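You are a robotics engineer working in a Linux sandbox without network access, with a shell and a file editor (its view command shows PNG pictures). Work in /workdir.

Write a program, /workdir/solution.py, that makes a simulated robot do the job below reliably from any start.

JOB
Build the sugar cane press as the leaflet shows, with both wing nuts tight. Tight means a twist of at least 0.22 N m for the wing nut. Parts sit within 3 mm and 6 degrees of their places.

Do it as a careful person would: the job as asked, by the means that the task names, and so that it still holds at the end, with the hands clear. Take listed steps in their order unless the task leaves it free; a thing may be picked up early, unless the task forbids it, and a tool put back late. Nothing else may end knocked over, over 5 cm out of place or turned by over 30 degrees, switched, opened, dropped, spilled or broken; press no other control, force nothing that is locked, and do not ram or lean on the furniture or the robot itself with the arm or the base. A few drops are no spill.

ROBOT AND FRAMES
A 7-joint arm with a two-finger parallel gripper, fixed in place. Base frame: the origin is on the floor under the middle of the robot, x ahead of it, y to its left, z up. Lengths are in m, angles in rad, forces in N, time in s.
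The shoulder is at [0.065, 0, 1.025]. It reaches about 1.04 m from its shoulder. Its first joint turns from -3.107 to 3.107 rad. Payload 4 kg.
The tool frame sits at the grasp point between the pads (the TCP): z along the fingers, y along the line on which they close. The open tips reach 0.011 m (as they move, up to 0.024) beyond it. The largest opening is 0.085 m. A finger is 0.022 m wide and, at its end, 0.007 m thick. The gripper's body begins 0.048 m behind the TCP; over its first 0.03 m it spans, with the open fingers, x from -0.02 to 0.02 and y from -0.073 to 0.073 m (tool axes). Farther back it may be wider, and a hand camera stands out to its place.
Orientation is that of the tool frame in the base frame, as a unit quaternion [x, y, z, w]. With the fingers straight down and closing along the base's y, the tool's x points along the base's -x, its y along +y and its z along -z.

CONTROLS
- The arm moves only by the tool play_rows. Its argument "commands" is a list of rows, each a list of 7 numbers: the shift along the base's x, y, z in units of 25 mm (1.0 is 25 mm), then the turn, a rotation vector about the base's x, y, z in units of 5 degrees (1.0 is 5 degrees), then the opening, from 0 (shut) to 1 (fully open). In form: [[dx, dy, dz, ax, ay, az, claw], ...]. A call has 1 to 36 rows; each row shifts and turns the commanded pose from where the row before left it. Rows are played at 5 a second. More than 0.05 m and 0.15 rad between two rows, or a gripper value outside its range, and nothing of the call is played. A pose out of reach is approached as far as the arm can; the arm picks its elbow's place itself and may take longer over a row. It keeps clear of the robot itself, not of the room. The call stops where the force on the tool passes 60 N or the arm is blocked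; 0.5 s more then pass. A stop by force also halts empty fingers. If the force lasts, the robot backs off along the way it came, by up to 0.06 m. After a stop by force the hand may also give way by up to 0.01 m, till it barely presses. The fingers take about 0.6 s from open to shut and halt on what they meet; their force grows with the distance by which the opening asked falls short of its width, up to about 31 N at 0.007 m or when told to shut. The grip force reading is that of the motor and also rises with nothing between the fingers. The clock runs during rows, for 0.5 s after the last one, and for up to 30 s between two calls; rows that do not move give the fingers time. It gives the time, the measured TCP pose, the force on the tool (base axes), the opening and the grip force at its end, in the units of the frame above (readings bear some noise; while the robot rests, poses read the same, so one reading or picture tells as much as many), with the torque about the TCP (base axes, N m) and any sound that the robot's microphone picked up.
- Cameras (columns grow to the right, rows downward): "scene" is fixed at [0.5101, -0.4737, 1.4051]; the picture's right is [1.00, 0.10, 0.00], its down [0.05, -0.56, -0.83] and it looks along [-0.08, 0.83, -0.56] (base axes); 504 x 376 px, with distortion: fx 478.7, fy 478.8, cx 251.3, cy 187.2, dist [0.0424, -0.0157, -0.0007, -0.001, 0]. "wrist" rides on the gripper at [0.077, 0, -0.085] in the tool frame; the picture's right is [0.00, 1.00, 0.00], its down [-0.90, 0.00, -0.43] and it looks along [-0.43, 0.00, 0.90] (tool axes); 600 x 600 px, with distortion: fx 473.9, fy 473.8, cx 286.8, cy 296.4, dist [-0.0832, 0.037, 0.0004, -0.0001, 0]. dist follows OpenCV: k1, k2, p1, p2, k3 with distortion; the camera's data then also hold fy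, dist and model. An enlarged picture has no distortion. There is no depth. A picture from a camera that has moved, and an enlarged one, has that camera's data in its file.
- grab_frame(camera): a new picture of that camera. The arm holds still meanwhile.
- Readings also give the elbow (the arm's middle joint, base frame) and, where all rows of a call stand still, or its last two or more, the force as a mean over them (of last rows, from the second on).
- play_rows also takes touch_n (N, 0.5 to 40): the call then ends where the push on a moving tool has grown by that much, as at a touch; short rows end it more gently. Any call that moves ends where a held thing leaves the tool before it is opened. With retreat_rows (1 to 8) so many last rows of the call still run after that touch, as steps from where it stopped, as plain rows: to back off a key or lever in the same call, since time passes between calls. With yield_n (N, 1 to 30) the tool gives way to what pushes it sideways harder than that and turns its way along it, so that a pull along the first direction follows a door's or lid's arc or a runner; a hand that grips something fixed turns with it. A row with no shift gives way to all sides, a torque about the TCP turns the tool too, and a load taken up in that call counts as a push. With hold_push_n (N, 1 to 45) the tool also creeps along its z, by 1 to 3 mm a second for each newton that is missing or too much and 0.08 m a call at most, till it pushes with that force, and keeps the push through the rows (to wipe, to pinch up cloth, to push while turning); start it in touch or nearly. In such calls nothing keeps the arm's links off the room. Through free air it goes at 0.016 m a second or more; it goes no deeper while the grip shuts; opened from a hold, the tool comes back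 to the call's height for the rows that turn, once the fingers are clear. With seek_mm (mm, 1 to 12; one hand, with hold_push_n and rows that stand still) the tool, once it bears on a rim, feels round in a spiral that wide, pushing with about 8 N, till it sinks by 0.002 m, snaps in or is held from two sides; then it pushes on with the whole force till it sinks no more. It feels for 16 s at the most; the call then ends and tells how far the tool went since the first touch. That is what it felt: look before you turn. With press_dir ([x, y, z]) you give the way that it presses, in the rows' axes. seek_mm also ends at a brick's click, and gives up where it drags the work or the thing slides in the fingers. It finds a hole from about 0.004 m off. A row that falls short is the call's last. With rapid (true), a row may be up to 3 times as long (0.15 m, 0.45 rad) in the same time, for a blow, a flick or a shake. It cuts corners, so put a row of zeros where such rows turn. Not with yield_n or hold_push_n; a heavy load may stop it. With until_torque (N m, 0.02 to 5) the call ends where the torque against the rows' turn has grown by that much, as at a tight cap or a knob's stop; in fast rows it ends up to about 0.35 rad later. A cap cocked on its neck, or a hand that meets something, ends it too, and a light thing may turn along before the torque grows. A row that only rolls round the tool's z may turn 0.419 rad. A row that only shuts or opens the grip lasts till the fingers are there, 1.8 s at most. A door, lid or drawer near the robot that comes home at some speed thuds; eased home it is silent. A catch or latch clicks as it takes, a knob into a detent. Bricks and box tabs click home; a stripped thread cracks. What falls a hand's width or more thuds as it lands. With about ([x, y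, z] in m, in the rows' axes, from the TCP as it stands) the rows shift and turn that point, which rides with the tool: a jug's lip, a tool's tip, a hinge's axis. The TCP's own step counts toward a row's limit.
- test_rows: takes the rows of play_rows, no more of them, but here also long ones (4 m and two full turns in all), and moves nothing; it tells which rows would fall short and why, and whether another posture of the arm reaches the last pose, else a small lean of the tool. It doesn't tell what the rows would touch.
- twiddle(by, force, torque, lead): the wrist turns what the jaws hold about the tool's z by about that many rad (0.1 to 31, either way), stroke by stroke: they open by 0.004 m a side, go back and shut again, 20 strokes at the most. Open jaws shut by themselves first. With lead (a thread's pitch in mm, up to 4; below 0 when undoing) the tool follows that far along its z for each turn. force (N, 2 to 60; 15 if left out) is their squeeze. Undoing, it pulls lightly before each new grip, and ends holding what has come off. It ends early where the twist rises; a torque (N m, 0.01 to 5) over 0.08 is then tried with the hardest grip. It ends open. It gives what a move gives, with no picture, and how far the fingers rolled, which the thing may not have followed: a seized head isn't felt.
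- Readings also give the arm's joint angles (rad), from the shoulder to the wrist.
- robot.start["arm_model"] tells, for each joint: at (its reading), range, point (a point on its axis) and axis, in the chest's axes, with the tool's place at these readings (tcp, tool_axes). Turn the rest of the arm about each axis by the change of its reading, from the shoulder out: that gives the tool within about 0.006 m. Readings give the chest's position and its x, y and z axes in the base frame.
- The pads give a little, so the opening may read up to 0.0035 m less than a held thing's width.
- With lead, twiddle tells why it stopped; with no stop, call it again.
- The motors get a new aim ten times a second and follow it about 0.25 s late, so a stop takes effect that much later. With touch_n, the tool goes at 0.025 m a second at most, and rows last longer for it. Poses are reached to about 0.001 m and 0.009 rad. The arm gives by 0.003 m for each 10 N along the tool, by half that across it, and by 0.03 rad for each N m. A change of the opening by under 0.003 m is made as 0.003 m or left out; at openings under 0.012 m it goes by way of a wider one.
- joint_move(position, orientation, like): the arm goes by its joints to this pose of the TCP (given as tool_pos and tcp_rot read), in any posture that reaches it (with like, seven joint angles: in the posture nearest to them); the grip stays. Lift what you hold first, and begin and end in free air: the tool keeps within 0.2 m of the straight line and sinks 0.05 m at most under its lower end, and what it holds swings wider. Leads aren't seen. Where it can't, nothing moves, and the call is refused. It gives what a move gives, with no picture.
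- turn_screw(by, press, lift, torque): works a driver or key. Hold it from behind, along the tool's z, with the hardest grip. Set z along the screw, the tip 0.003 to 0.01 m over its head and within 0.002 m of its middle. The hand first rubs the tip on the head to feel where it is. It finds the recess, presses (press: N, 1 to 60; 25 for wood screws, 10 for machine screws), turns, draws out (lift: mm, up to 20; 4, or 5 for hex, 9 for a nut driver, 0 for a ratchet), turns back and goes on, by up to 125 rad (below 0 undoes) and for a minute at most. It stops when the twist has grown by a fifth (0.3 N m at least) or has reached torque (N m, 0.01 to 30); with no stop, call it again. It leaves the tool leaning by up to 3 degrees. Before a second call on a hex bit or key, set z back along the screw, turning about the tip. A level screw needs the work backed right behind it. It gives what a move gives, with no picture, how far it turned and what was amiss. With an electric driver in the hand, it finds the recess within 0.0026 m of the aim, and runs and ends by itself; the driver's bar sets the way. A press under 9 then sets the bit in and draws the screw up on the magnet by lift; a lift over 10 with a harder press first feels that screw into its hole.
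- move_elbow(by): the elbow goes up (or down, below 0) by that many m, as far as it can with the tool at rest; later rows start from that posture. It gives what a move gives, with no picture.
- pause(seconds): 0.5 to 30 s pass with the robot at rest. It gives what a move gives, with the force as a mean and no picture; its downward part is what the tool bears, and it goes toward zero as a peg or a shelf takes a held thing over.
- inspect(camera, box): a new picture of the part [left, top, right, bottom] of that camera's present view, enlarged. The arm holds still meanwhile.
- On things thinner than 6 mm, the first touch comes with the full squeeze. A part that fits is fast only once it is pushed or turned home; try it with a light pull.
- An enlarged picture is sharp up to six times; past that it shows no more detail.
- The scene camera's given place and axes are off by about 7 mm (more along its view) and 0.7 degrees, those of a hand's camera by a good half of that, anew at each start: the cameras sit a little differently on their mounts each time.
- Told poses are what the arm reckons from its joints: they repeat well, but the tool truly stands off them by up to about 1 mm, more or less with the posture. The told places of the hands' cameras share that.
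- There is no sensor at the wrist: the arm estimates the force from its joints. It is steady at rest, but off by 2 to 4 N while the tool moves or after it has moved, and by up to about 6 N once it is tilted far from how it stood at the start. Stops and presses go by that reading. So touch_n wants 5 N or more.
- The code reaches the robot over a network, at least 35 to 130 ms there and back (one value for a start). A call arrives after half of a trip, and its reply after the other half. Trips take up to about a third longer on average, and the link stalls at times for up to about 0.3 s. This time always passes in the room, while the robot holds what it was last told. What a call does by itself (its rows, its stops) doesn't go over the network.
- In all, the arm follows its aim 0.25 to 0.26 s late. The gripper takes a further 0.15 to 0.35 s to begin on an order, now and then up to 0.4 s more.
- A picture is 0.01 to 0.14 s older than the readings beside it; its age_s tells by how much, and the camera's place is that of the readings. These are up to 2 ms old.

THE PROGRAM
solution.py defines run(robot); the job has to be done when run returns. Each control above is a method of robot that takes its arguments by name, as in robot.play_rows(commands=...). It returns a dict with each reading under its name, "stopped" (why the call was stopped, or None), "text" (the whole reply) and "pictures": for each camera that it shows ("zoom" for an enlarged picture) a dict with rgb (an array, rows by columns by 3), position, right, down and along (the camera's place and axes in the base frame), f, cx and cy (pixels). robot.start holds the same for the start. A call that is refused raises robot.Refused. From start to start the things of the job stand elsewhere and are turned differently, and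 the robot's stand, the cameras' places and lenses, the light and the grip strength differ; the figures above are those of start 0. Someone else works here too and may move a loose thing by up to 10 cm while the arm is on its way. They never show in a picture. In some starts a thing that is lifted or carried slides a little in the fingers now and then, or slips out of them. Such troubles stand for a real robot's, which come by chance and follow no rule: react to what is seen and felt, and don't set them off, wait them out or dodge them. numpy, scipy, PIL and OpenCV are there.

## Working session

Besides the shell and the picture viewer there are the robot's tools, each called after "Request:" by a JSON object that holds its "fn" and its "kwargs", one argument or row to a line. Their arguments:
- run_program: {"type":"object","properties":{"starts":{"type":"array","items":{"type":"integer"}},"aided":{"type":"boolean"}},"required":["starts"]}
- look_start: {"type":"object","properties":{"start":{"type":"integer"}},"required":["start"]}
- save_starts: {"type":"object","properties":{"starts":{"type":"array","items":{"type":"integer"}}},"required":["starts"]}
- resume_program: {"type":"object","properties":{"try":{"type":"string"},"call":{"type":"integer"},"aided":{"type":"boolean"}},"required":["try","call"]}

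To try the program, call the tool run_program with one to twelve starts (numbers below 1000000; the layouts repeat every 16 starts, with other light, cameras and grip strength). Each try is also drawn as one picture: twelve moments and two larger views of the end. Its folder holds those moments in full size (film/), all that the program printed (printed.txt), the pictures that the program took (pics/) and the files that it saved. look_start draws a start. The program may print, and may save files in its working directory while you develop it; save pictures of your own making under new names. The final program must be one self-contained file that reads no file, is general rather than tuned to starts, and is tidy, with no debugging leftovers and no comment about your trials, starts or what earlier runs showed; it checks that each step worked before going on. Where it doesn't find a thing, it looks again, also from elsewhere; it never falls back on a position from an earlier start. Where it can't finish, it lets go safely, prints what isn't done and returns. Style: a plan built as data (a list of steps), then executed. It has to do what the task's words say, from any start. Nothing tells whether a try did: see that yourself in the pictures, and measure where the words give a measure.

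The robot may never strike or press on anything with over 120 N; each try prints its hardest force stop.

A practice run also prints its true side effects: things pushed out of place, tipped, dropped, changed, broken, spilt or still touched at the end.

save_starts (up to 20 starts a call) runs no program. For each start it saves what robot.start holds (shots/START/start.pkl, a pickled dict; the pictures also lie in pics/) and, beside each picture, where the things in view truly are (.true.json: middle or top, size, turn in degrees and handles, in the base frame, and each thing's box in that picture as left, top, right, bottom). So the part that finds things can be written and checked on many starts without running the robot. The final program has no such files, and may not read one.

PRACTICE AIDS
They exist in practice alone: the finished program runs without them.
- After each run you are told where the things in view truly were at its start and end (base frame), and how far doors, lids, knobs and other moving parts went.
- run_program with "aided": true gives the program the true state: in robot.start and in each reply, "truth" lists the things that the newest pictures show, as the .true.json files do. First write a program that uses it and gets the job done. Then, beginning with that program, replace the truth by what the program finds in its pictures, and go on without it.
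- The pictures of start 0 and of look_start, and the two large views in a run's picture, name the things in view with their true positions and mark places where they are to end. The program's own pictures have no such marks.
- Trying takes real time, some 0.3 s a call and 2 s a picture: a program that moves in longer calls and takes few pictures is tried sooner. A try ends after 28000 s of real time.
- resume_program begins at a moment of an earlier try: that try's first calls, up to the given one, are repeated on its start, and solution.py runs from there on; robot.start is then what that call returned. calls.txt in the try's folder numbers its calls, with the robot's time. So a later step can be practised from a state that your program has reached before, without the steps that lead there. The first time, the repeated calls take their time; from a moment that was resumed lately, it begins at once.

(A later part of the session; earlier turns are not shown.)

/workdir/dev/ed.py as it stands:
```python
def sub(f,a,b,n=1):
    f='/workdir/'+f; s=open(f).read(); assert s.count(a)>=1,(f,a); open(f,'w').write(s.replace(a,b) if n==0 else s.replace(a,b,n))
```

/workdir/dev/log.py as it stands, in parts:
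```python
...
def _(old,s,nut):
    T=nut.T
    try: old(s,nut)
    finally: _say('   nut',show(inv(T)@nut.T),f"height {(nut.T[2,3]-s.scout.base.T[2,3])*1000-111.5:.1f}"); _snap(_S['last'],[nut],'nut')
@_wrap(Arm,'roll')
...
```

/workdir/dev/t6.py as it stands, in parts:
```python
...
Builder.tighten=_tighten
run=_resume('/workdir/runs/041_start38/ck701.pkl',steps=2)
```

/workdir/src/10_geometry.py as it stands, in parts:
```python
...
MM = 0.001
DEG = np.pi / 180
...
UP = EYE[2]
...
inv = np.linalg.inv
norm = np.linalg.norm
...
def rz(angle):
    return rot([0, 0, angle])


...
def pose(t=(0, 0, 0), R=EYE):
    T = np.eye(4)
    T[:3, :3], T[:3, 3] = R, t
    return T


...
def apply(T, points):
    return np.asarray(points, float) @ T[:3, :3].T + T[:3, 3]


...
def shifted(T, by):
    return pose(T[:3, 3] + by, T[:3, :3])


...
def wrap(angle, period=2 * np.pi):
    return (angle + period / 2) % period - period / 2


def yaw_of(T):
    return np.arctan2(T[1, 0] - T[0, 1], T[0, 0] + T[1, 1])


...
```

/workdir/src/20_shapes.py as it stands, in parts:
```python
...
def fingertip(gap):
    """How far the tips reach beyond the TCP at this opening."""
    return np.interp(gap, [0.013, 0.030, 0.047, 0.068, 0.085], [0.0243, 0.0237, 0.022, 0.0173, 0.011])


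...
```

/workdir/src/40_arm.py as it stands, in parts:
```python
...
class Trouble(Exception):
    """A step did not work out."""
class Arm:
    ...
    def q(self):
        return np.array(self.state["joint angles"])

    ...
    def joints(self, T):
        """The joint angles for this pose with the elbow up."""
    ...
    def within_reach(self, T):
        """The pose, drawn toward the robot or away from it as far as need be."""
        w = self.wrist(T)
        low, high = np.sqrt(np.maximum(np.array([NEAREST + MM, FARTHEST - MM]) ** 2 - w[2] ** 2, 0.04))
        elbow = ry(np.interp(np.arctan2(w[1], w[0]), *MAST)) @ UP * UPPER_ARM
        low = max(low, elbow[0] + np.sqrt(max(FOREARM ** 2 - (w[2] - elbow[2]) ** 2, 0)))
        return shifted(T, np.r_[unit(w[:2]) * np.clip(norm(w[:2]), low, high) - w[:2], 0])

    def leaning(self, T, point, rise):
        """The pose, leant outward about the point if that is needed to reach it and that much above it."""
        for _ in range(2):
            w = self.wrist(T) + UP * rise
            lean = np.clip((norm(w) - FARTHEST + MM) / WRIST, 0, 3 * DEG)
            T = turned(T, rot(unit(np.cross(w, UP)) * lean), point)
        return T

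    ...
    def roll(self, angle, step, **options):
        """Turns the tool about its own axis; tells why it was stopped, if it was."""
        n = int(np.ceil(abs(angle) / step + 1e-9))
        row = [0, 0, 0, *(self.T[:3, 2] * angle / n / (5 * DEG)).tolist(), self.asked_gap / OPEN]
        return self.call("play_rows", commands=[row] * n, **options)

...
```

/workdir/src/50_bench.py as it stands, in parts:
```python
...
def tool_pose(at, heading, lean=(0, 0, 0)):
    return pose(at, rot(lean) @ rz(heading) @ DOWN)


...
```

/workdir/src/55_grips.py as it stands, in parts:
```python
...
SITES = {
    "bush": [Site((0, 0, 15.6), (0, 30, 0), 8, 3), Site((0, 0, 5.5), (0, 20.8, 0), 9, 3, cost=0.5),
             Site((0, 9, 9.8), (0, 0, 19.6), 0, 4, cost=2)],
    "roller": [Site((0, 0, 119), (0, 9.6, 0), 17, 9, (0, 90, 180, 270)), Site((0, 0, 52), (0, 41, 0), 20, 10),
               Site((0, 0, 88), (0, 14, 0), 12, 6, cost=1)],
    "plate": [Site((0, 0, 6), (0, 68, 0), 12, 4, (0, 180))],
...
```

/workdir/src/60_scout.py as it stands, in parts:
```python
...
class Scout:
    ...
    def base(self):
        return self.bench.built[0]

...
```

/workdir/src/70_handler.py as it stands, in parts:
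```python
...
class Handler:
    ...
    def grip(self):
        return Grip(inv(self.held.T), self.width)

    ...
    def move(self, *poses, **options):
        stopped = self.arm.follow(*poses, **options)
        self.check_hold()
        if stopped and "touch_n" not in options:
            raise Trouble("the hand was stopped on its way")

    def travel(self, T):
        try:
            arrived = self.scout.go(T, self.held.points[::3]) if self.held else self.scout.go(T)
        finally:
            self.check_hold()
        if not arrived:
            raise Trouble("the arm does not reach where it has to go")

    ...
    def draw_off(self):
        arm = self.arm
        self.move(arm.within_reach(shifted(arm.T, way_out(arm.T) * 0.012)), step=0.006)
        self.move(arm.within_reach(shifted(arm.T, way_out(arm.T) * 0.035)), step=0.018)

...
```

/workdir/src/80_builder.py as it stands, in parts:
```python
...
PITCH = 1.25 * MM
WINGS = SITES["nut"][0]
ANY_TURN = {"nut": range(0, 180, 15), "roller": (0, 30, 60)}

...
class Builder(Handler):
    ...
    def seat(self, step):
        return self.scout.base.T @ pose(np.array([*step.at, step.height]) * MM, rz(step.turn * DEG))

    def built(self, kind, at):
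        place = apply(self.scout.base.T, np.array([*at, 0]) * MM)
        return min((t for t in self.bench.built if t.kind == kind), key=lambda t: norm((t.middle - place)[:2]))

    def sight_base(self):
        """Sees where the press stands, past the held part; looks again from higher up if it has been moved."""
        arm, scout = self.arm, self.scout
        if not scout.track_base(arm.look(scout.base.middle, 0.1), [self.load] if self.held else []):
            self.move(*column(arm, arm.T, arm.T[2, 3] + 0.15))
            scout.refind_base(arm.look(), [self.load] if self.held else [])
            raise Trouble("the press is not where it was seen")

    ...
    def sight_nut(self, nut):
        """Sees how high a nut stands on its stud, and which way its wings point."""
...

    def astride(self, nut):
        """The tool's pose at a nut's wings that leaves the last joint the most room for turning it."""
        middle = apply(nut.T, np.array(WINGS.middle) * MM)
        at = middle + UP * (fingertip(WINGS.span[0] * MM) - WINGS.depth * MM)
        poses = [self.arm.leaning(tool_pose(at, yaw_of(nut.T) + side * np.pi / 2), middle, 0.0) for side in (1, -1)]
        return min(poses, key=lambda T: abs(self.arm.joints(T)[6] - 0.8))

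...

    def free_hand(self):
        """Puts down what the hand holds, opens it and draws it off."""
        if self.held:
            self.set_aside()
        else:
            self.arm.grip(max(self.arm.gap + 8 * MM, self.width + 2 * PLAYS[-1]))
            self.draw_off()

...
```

```bash
cd /workdir && grep "FIRM\|NUT YAW\|==\|track_base\|guarded\|heard\|trouble" runs/045_start38/printed.txt | cut -c1-130
```

```text
[856s c701] == tighten the left wing nut
[858s c703]    track_base base 0.65 shift [-0.2  0.1  0. ] turn [-0.   0.   0.1]
[862s c705]    guarded8 free left [-0.3  0.2 -0.5] F [1.5 1.  0.5]
[988s c774] NUT YAW -14.78794573641427
[996s c779]    guarded8 free left [ 0.4 -0.3 -0.4] F [0.9 0.9 0.8]
[998s c780]   FIRM start [-0.24, 0.07, 0.27] 0.0204
[999s c781]   FIRM 6.8 M [-0.2, -0.2, 0.01] F [-0.1  1.5  0.3] gap 20.7 gf 0.1
[1001s c782]   FIRM 13.7 M [-0.15, 0.06, -0.03] F [0.8 1.1 0.5] gap 20.7 gf 0.0
[1002s c783]   FIRM 20.2 M [-0.45, 0.28, 0.11] F [1.6 1.  0. ] gap 20.7 gf 0.0
[1004s c784]   FIRM 27.5 M [-0.35, 0.34, 0.13] F [ 1.4  1.7 -0.3] gap 20.7 gf 0.1
[1004s c785] NUT YAW -14.871014268817053
[1006s c786]   FIRM 29.6 M [-0.36, 0.23, 0.14] F [1.3 1.6 0.9] gap 20.7 gf 0.0
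[1008s c787]   FIRM 31.9 M [-0.14, 0.42, 0.05] F [ 2.2  0.8 -0.7] gap 20.7 gf 0.0
[1009s c788]   FIRM 34.3 M [0.01, 0.33, 0.06] F [1.5 0.2 0.4] gap 20.7 gf 0.2
[1011s c789]   FIRM 36.2 M [-0.13, 0.11, 0.16] F [ 0.7  0.6 -0.2] gap 21.3 gf 1.3
[1011s c790] NUT YAW -15.225161781298876
[1013s c791]   FIRM 38.6 M [-0.26, 0.1, 0.19] F [ 1.3  1.1 -0.3] gap 22.4 gf 3.3
[1015s c792]   FIRM 41.2 M [-0.13, -0.01, 0.09] F [-0.3  1.3  0.7] gap 21.6 gf 0.4
[1016s c793]   FIRM 43.2 M [0.06, 0.01, 0.11] F [ 0.5 -1.  -0.5] gap 22.4 gf 1.9
[1019s c794]   FIRM 45.8 M [-0.15, 0.13, 0.02] F [0.9 1.2 0. ] gap 28.1 gf 2.1
[1019s c795] NUT YAW -24.337713469508014
[1022s c796]   FIRM 48.2 M [-0.48, 0.03, 0.23] F [ 0.5  2.1 -0.2] gap 22.4 gf 2.4
[1023s c797]   FIRM 50.0 M [-0.15, -0.08, 0.06] F [ 0.5  0.1 -0.3] gap 23.6 gf 1.2
[1024s c798]   FIRM 52.3 M [-0.32, 0.26, 0.17] F [ 1.9  1.8 -0.4] gap 21.9 gf 2.5
[1026s c799]   FIRM 53.9 M [-0.15, 0.05, 0.56] F [0.  0.6 0. ] gap 22.4 gf 16.4
[1026s c800] NUT YAW -30.064578615792318
[1027s c801]   FIRM 57.1 M [-0.18, 0.2, 0.03] F [1.7 0.4 0.3] gap 29.2 gf 2.3
[1029s c802]   FIRM 58.2 M [-0.28, 0.17, 0.7] F [ 0.5 -0.4  1.8] gap 23.1 gf 16.0
[1030s c803]   FIRM 60.6 M [0.13, -0.01, 0.71] F [ 1.4 -0.9  0.5] gap 22.8 gf 15.9
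[1032s c804]   FIRM 62.8 M [-0.22, 0.19, 0.68] F [0.8 0.  2.6] gap 23.1 gf 16.3
[1032s c805] NUT YAW -38.06812605452615
[1034s c806]   FIRM 65.1 M [0.04, 0.11, 0.8] F [ 0.3 -1.1  1.2] gap 23.1 gf 16.3
[1036s c807]   FIRM 67.5 M [0.0, -0.07, 0.91] F [ 0.3 -0.5  0.7] gap 23.1 gf 17.1
[1037s c808]   FIRM 69.7 M [-0.03, -0.06, 0.85] F [ 1.2 -0.3  1.8] gap 23.6 gf 17.3
[1039s c809]   FIRM 71.7 M [-0.19, 0.05, 0.91] F [2.7 1.3 0.2] gap 23.6 gf 16.8
[1039s c810] NUT YAW -45.50260711153192
[1041s c811]   FIRM 74.3 M [-0.25, -0.02, 0.8] F [0.4 1.2 1.3] gap 24.0 gf 18.4
[1042s c812]   FIRM 76.5 M [-0.44, 0.4, 0.83] F [2.1 0.6 1.2] gap 24.0 gf 18.9
[1044s c813]   FIRM 78.6 M [-0.36, 0.46, 0.85] F [2.8 0.4 0.1] gap 24.5 gf 19.2
[1046s c814]   FIRM 80.6 M [-0.43, 0.35, 0.74] F [0.9 0.3 2.7] gap 24.8 gf 20.0
[1046s c815] NUT YAW -53.213322197255515
[1048s c816]   FIRM 83.2 M [-0.46, 0.46, 0.84] F [2.5 0.9 0.2] gap 24.8 gf 21.5
[1049s c817]   FIRM 85.2 M [-0.03, 0.2, 1.09] F [2.6 0.  1. ] gap 25.2 gf 22.0
[1054s c822]    track_base base 0.63 shift [0.4 0.3 0. ] turn [ 0.  0. -0.]
[1054s c823] NUT YAW -56.27135444823421
[1054s c823] == tighten the right wing nut
[1057s c825]    track_base base 0.66 shift [-0.1 -0.2 -0. ] turn [ 0.   0.  -0.2]
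[1061s c827]    guarded8 free left [0.7 0.9 0. ] F [0.4 2.4 0.5]
[1196s c896] NUT YAW -17.103311777177435
[1204s c901]    guarded8 free left [ 0.   1.1 -0.9] F [1.5 1.8 0.7]
[1207s c903]   FIRM start [-0.26, 0.02, 0.13] 0.0168
[1208s c904]   FIRM 6.6 M [-0.16, 0.36, 0.07] F [3.3 0.7 0.4] gap 16.8 gf 26.1
[1210s c905]   FIRM 13.8 M [-0.16, 0.37, -0.05] F [1.7 1.3 0.5] gap 16.3 gf 25.6
[1212s c906]   FIRM 20.6 M [-0.45, 0.14, 0.11] F [-0.2  1.2  1.8] gap 15.6 gf 25.3
[1213s c907]   FIRM 26.9 M [-0.2, -0.25, 0.33] F [-1.1  1.6  0.6] gap 16.0 gf 26.2
[1213s c908] NUT YAW -18.20228553461992
[1215s c909]   FIRM 29.4 M [-0.33, 0.07, 0.36] F [0.3 1.3 0.3] gap 16.0 gf 26.0
[1217s c910]   FIRM 31.8 M [-0.31, -0.25, 0.28] F [-0.6  1.3 -0.8] gap 16.0 gf 26.2
[1218s c911]   FIRM 34.0 M [-0.29, -0.01, 0.28] F [-0.7  0.5  0.9] gap 16.0 gf 25.7
[1220s c912]   FIRM 36.2 M [-0.2, 0.13, 0.26] F [ 0.1 -0.5  0.7] gap 16.0 gf 25.9
[1220s c913] NUT YAW 21.858657100059293
[1222s c914]   FIRM 38.3 M [-0.03, 0.09, 0.09] F [ 1.9  0.3 -0.5] gap 16.3 gf 25.7
[1223s c915]   FIRM 40.7 M [-0.41, -0.1, 0.23] F [-0.1  0.8 -1. ] gap 16.3 gf 25.8
[1225s c916]   FIRM 43.0 M [-0.32, 0.08, 0.43] F [0.9 1.1 1.2] gap 16.3 gf 25.7
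[1227s c917]   FIRM 45.1 M [-0.15, -0.05, 0.39] F [ 1.4 -0.2  0.7] gap 16.8 gf 25.8
[1227s c918] NUT YAW -33.12809188275042
[1229s c919]   FIRM 47.3 M [-0.53, 0.1, 0.51] F [1.2 0.6 1. ] gap 16.8 gf 25.6
[1230s c920]   FIRM 49.6 M [-0.84, 0.22, 0.62] F [1.1 2.4 0.7] gap 16.8 gf 25.8
[1232s c921]   FIRM 51.7 M [0.03, 0.04, 0.57] F [ 1.3 -0.2  1.3] gap 17.2 gf 26.0
[1233s c922]   FIRM 53.9 M [0.06, -0.16, 0.54] F [-0.6 -0.1  1. ] gap 17.2 gf 25.1
[1233s c923] NUT YAW -40.594599576634934
[1235s c924]   FIRM 56.1 M [-0.29, -0.08, 0.72] F [1.2 1.6 0.2] gap 17.2 gf 25.7
[1237s c925]   FIRM 58.4 M [-0.57, 0.35, 0.79] F [ 2.3  1.2 -0.8] gap 17.7 gf 26.0
[1239s c926]   FIRM 60.7 M [-0.46, 0.37, 0.88] F [2.  0.3 0.3] gap 17.7 gf 25.9
[1240s c927]   FIRM 63.0 M [0.03, -0.08, 0.85] F [1.8 1.6 0.9] gap 17.7 gf 25.6
[1240s c928] NUT YAW -48.731069859386956
[1242s c929]   FIRM 65.3 M [-0.39, 0.35, 0.76] F [0.6 1.4 1.9] gap 18.0 gf 25.5
[1244s c930]   FIRM 67.4 M [-0.31, 0.25, 0.93] F [1.7 0.6 0.3] gap 18.4 gf 25.6
[1246s c931]   FIRM 69.6 M [-0.1, 0.0, 1.02] F [0.9 0.  0. ] gap 18.9 gf 25.2
[1247s c932]   FIRM 71.9 M [-0.06, -0.23, 0.97] F [2.4 1.6 0.2] gap 19.6 gf 26.3
[1247s c933] NUT YAW -53.75268287537576
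[1249s c934]   FIRM 74.2 M [0.18, -0.13, 0.98] F [ 1.1 -0.5 -0.1] gap 20.4 gf 26.6
[1251s c935]   FIRM 76.5 M [-0.08, 0.08, 1.05] F [ 2.3  0.2 -0.8] gap 20.7 gf 26.0
[1252s c936]   FIRM 78.6 M [-0.05, -0.35, 1.03] F [-0.8 -0.5  1. ] gap 21.3 gf 26.1
[1254s c937]   FIRM 80.8 M [-0.28, 0.32, 1.03] F [ 0.6 -0.5  1.9] gap 21.6 gf 25.8
[1254s c938] NUT YAW -59.544485561179
[1256s c939]   FIRM 83.2 M [0.07, -0.27, 0.95] F [-0.4 -1.1  0.7] gap 21.9 gf 25.7
[1258s c940]   FIRM 85.5 M [-0.42, 0.28, 1.05] F [ 2.8  0.9 -0.5] gap 22.4 gf 25.8
[1264s c945]    track_base base 0.65 shift [ 0.2 -0.  -0. ] turn [ 0.  -0.  -0.1]
[1264s c946] NUT YAW -62.91249291318766
```

```bash
cd /workdir && cat > /tmp/e3.py <<'EOF'
exec(open('/workdir/dev/ed.py').read())
B='src/80_builder.py'
s=open('/workdir/'+B).read()
a,b=s.index('    def astride(self, nut):'),s.index('    def free_hand(self):')
s=s[:a]+'''    def astride(self, nut, site):
        """The tool's pose at that site of a nut that leaves the last joint the most room for turning it."""
        middle, across = apply(nut.T, np.array(site.middle) * MM), yaw_of(nut.T) + np.arctan2(site.span[1], site.span[0])
        at = middle + UP * (fingertip(norm(site.span) * MM) - site.depth * MM)
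        poses = [self.arm.leaning(tool_pose(at, across + side * np.pi / 2), middle, 0.0) for side in (1, -1)]
        return min(poses, key=lambda T: abs(self.arm.joints(T)[6] - 0.8))

    def pinch_nut(self, nut, site, opening):
        """Rolls the open fingers back round a nut and shuts them on that site of it."""
        arm, T = self.arm, self.astride(nut, site)
        back = arm.joints(arm.T)[6] - arm.joints(T)[6]
        arm.roll(back + wrap(yaw_of(inv(arm.T) @ T) - back), 0.4)
        self.move(T, step=0.005)
        arm.grip(opening)
        if abs(arm.gap - norm(site.span) * MM) > 3 * MM:
            raise Trouble("the nut is not between the fingers")

    def spin(self, nut):
        """Turns a nut by the tips of its wings, half a turn at most; tells whether it bound."""
        arm = self.arm
        self.pinch_nut(nut, WINGS, WINGS.span[0] * MM - 8 * MM)
        before, gap, turn = arm.T, arm.gap, np.clip(arm.q[6] + 2.0, 1.0, np.pi)
        bound = bool(arm.roll(turn, 0.3, until_torque=0.4)) or arm.gap < gap - 0.8 * MM
        turn = wrap(yaw_of(inv(before) @ arm.T) - turn / 2) + turn / 2
        arm.grip(ROUND_WINGS)
        nut.T = nut.T @ pose(-UP * PITCH * turn / (2 * np.pi), rz(-turn))
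        return bound

    def firm_up(self, nut):
        """Pinches a nut's hub, so that the fingers' edges drive its wings; tells whether the twist rose till it was tight."""
        arm, start = self.arm, yaw_of(nut.T)
        for twist in FIRM_TWISTS:
            self.pinch_nut(nut, HUB, 0)
            arm.roll(0.3, 0.1)
            resisted = arm.roll(1.0, 0.04, until_torque=twist)
            arm.grip(ROUND_WINGS)
            self.sight_nut(nut)
            if not resisted or wrap(start - yaw_of(nut.T), np.pi) > FIRM_TURN:
                break
        return bool(resisted)

    def tighten(self, step):
        """Spins a nut down till it binds and is seen on its seat, and firms it up."""
        arm, nut, seat_height = self.arm, self.built("nut", step.at), self.seat(step)[2, 3]
        arm.asked_gap = ROUND_WINGS
        self.travel(arm.within_reach(shifted(self.astride(nut, WINGS), UP * 0.035)))
        self.sight_base()
        self.sight_nut(nut)
        self.move(self.astride(nut, WINGS), step=0.003, touch_n=8)
        for _ in range(30):
            bound = self.spin(nut)
            nut.T[2, 3] = max(nut.T[2, 3], seat_height)
            if bound:
                self.sight_nut(nut)
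                if nut.T[2, 3] < seat_height + 1.5 * MM and self.firm_up(nut):
                    return self.draw_off()
        raise Trouble("the nut does not come tight")

'''+s[b:]
open('/workdir/'+B,'w').write(s)
sub(B,'''WINGS = SITES["nut"][0]
''','''WINGS, HUB = SITES["nut"][:2]
ROUND_WINGS = 47 * MM
# A nut counts as tight once its twist has grown by one of these (N m) and it is seen to have turned this far past binding.
FIRM_TWISTS, FIRM_TURN = (0.45, 0.55, 0.65), 10 * DEG
''')
sub('dev/log.py',"""f"height {(nut.T[2,3]-s.scout.base.T[2,3])*1000-111.5:.1f}")""","""f"height {(nut.T[2,3]-s.scout.base.T[2,3])*1000-111.5:.1f} YAW {wrap(yaw_of(inv(s.scout.base.T)@nut.T),np.pi)/DEG:.0f}")""")
EOF
python3 /tmp/e3.py && echo "run=_resume('/workdir/runs/041_start38/ck701.pkl',steps=2)" > dev/t6.py && python3 dev/build.py dev/log.py dev/t6.py
```

```text
2197 lines
```

Request:
{"fn": "resume_program", "kwargs": {
  "try": "041_start38",
  "call": 701
}}

```text
start 38: the program ran to its end; ended at 1160 s after 159 calls; force stops 0; side effects: none; picture: runs/046_start38/film.png
truly, at the start (base frame, m): red press base middle [0.486, -0.034, 0.817], turned -89.0 degrees; brass bush middle [0.285, 0.183, 0.762], turned -143.0 degrees; brass bush middle [0.294, 0.237, 0.762], turned 82.0 degrees; fluted roller middle [0.485, 0.255, 0.816], turned 171.0 degrees; iron gear middle [0.377, -0.225, 0.758], turned -142.0 degrees; brass bush middle [0.398, 0.346, 0.762], turned 57.0 degrees; brass bush middle [0.488, 0.353, 0.762], turned -4.0 degrees; fluted roller middle [0.567, 0.389, 0.816], turned -23.0 degrees; iron gear middle [0.277, -0.257, 0.756], turned -135.0 degrees; brass bush middle [0.542, 0.3, 0.762], turned 156.0 degrees; brass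 bush middle [0.613, 0.246, 0.762], turned -46.0 degrees; fluted roller middle [0.562, 0.151, 0.816], turned 128.0 degrees; iron gear middle [0.43, -0.406, 0.758], turned -104.0 degrees; red top plate middle [0.568, -0.303, 0.766], turned -89.0 degrees; turning bar middle [0.336, -0.036, 0.787], turned -89.0 degrees; wing nut middle [0.597, -0.045, 0.76], turned -144.0 degrees
truly, at the end (base frame, m): red press base middle [0.486, -0.034, 0.817], turned -89.0 degrees; fluted roller middle [0.481, -0.003, 0.84], turned 104.0 degrees; iron gear middle [0.377, -0.225, 0.758], turned -142.0 degrees; brass bush middle [0.482, -0.066, 0.866], turned -120.0 degrees; brass bush middle [0.481, -0.003, 0.866], turned -4.0 degrees; fluted roller middle [0.481, -0.066, 0.84], turned -79.0 degrees; iron gear middle [0.276, -0.257, 0.755], turned -135.0 degrees; brass bush middle [0.511, -0.035, 0.866], turned 163.0 degrees; fluted roller middle [0.511, -0.035, 0.84], turned 92.0 degrees; iron gear middle [0.43, -0.406, 0.758], turned -104.0 degrees; red top plate middle [0.497, -0.034, 0.862], turned -90.0 degrees; turning bar middle [0.336, -0.036, 0.787], turned -89.0 degrees; wing nut middle [0.497, -0.126, 0.879], turned 65.0 degrees; wing nut middle [0.495, 0.058, 0.879], turned -113.0 degrees; green work board middle [0.451, -0.035, 0.756], turned -89.0 degrees; bar rest middle [0.34, -0.036, 0.762], turned -89.0 degrees
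00 gap 16.0>16.3 F [ 1.1  1.2 -0.1] M [-0.17, 0.28, 0.3] q7 0.02 q3 -0.89 gf 26.4
[1005s c778]    nut [ 0.1 -0.2 -0.4] yaw 165.8 lean [0. 0.] height -0.8 YAW -23
[1008s c780] == tighten the right wing nut
[1010s c782]    track_base base 0.67 shift [ 0.4  0.2 -0. ] turn [ 0.  -0.  -0.2]
[1010s c783]    nut [0.2 0.2 0.5] yaw -0.0 lean [0.9 0.3] height 7.2 YAW 0
[1014s c784]    guarded8 free left [-0.   0.1 -0.4] F [0.9 1.  0.6]
[1019s c788]    roll 1.89 gap 38.1>38.1 F [3.3 4.  0.7] M [-0.26, 0.1, 0.21] q7 -1.21 q3 0.70 gf 20.4
[1029s c793]    roll 2.61 gap 38.1>38.1 F [-2.1  7.6  1.1] M [-0.21, 0.26, 0.09] q7 -0.80 q3 0.47 gf 20.3
[1040s c798]    roll 3.14 gap 38.1>38.1 F [-5.1  1.3  0.7] M [-0.17, 0.01, 0.2] q7 -0.69 q3 0.71 gf 20.0
[1052s c803]    roll 3.12 gap 38.1>38.1 F [-0.5  3.  -0.3] M [0.03, 0.26, 0.26] q7 -0.65 q3 0.74 gf 20.0
[1061s c808]    roll 3.14 gap 38.1>38.1 F [-2.5 -0.6  0.6] M [-0.41, -0.28, 0.16] q7 -0.67 q3 0.73 gf 20.4
[1070s c813]    roll 3.13 gap 38.1>38.1 F [-2.   3.5  0.1] M [-0.15, -0.04, 0.1] q7 -0.64 q3 0.76 gf 20.2
[1082s c818]    roll 3.14 gap 38.1>38.1 F [-2.4  2.4  1.5] M [-0.11, 0.38, 0.1] q7 -0.69 q3 0.66 gf 20.4
[1092s c823]    roll 3.14 gap 38.1>38.1 F [-2.7  3.4  0.7] M [-0.17, 0.12, 0.16] q7 -0.69 q3 0.68 gf 20.5
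[1103s c828]    roll 3.13 gap 38.1>38.1 F [ 0.6 -1.2  1.2] M [-0.04, -0.01, 0.11] q7 -0.65 q3 0.71 gf 20.1
[1112s c833]    roll 3.14 gap 38.1>38.1 F [-0.8 -2.2  1.1] M [-0.26, 0.06, 0.03] q7 -0.68 q3 0.68 gf 21.0
[1122s c838]    roll 3.13 gap 38.1>38.1 F [-0.5 -2.2  1.6] M [-0.03, 0.16, 0.06] q7 -0.65 q3 0.71 gf 20.3
[1132s c843]    roll 3.14 gap 38.1>38.1 F [ 0.  -0.7  1.5] M [-0.33, 0.05, 0.01] q7 -0.67 q3 0.68 gf 20.8
[1143s c848]    call play_rows stop: stopped in row 10: the held thing left the tool; the commanded pose is now the measured on F [ 0.5  0.8 -0.2] gap 29.6 q3 0.59 
[1143s c848]    roll 3.13 gap 38.1>29.6 F [ 0.5  0.8 -0.2] M [-0.28, 0.14, 0.15] q7 -0.35 q3 0.59 gf 0.0
[1144s c850]    nut [-0.2 -0.1 -0.7] yaw 43.5 lean [0. 0.] height -0.7 YAW -12
[1151s c854]    roll 0.30 gap 16.8>16.0 F [0.4 0.8 1.6] M [-0.27, 0.12, 0.03] q7 0.68 q3 -1.11 gf 25.2
[1155s c855]    call play_rows stop: stopped in row 12: the torque grew by the amount asked; the commanded pose is now the meas F [1.1 0.6 0. ] gap 16.0 q3 -1.02 
[1155s c855]    roll 1.00 gap 16.0>16.0 F [1.1 0.6 0. ] M [-0.09, 0.19, 0.12] q7 0.33 q3 -1.02 gf 25.6
[1156s c857]    nut [0.1 0.4 0.2] yaw 166.9 lean [0. 0.] height -0.5 YAW -25
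LEFT []
```

```bash
cd /workdir && grep -A12 "c76[0-9]\]" runs/046_start38/printed.txt | cut -c1-170 | sed -n 1,24p
```

```text
[980s c764]    roll 3.14 gap 38.1>38.1 F [ 2.9 -1.9  0. ] M [-0.21, -0.06, 0.17] q7 -0.62 q3 0.75 gf 20.4
[990s c769]    call play_rows stop: stopped in row 11: the held thing left the tool; the commanded pose is now the measured on F [ 0.7  1.9 -0.8] gap 29.6 q3 0.72 
[990s c769]    roll 3.14 gap 38.1>29.6 F [ 0.7  1.9 -0.8] M [-0.31, 0.0, 0.13] q7 -0.67 q3 0.72 gf 0.0
[991s c771]    nut [ 0.1 -0.2 -0.4] yaw 44.1 lean [0. 0.] height -0.4 YAW -9
[998s c775]    roll 0.30 gap 16.8>16.0 F [-3.   1.3  0.4] M [-0.08, -0.04, 0.08] q7 0.39 q3 -1.01 gf 25.5
[1003s c776]    call play_rows stop: stopped in row 13: the torque grew by the amount asked; the commanded pose is now the meas F [ 1.1  1.2 -0.1] gap 16.3 q3 -0.89 
[1003s c776]    roll 1.00 gap 16.0>16.3 F [ 1.1  1.2 -0.1] M [-0.17, 0.28, 0.3] q7 0.02 q3 -0.89 gf 26.4
[1005s c778]    nut [ 0.1 -0.2 -0.4] yaw 165.8 lean [0. 0.] height -0.8 YAW -23
[1008s c780] == tighten the right wing nut
[1010s c782]    track_base base 0.67 shift [ 0.4  0.2 -0. ] turn [ 0.  -0.  -0.2]
[1010s c783]    nut [0.2 0.2 0.5] yaw -0.0 lean [0.9 0.3] height 7.2 YAW 0
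[1014s c784]    guarded8 free left [-0.   0.1 -0.4] F [0.9 1.  0.6]
[1019s c788]    roll 1.89 gap 38.1>38.1 F [3.3 4.  0.7] M [-0.26, 0.1, 0.21] q7 -1.21 q3 0.70 gf 20.4
[1029s c793]    roll 2.61 gap 38.1>38.1 F [-2.1  7.6  1.1] M [-0.21, 0.26, 0.09] q7 -0.80 q3 0.47 gf 20.3
[1040s c798]    roll 3.14 gap 38.1>38.1 F [-5.1  1.3  0.7] M [-0.17, 0.01, 0.2] q7 -0.69 q3 0.71 gf 20.0
```

```bash
cd /workdir && python3 - <<'EOF'
exec(open('/workdir/dev/ed.py').read())
sub('src/80_builder.py','FIRM_TWISTS, FIRM_TURN = (0.45, 0.55, 0.65), 10 * DEG','FIRM_TWISTS, FIRM_TURN = (0.6, 0.7), 15 * DEG')
EOF
python3 dev/build.py dev/log.py
```

```text
2194 lines
```

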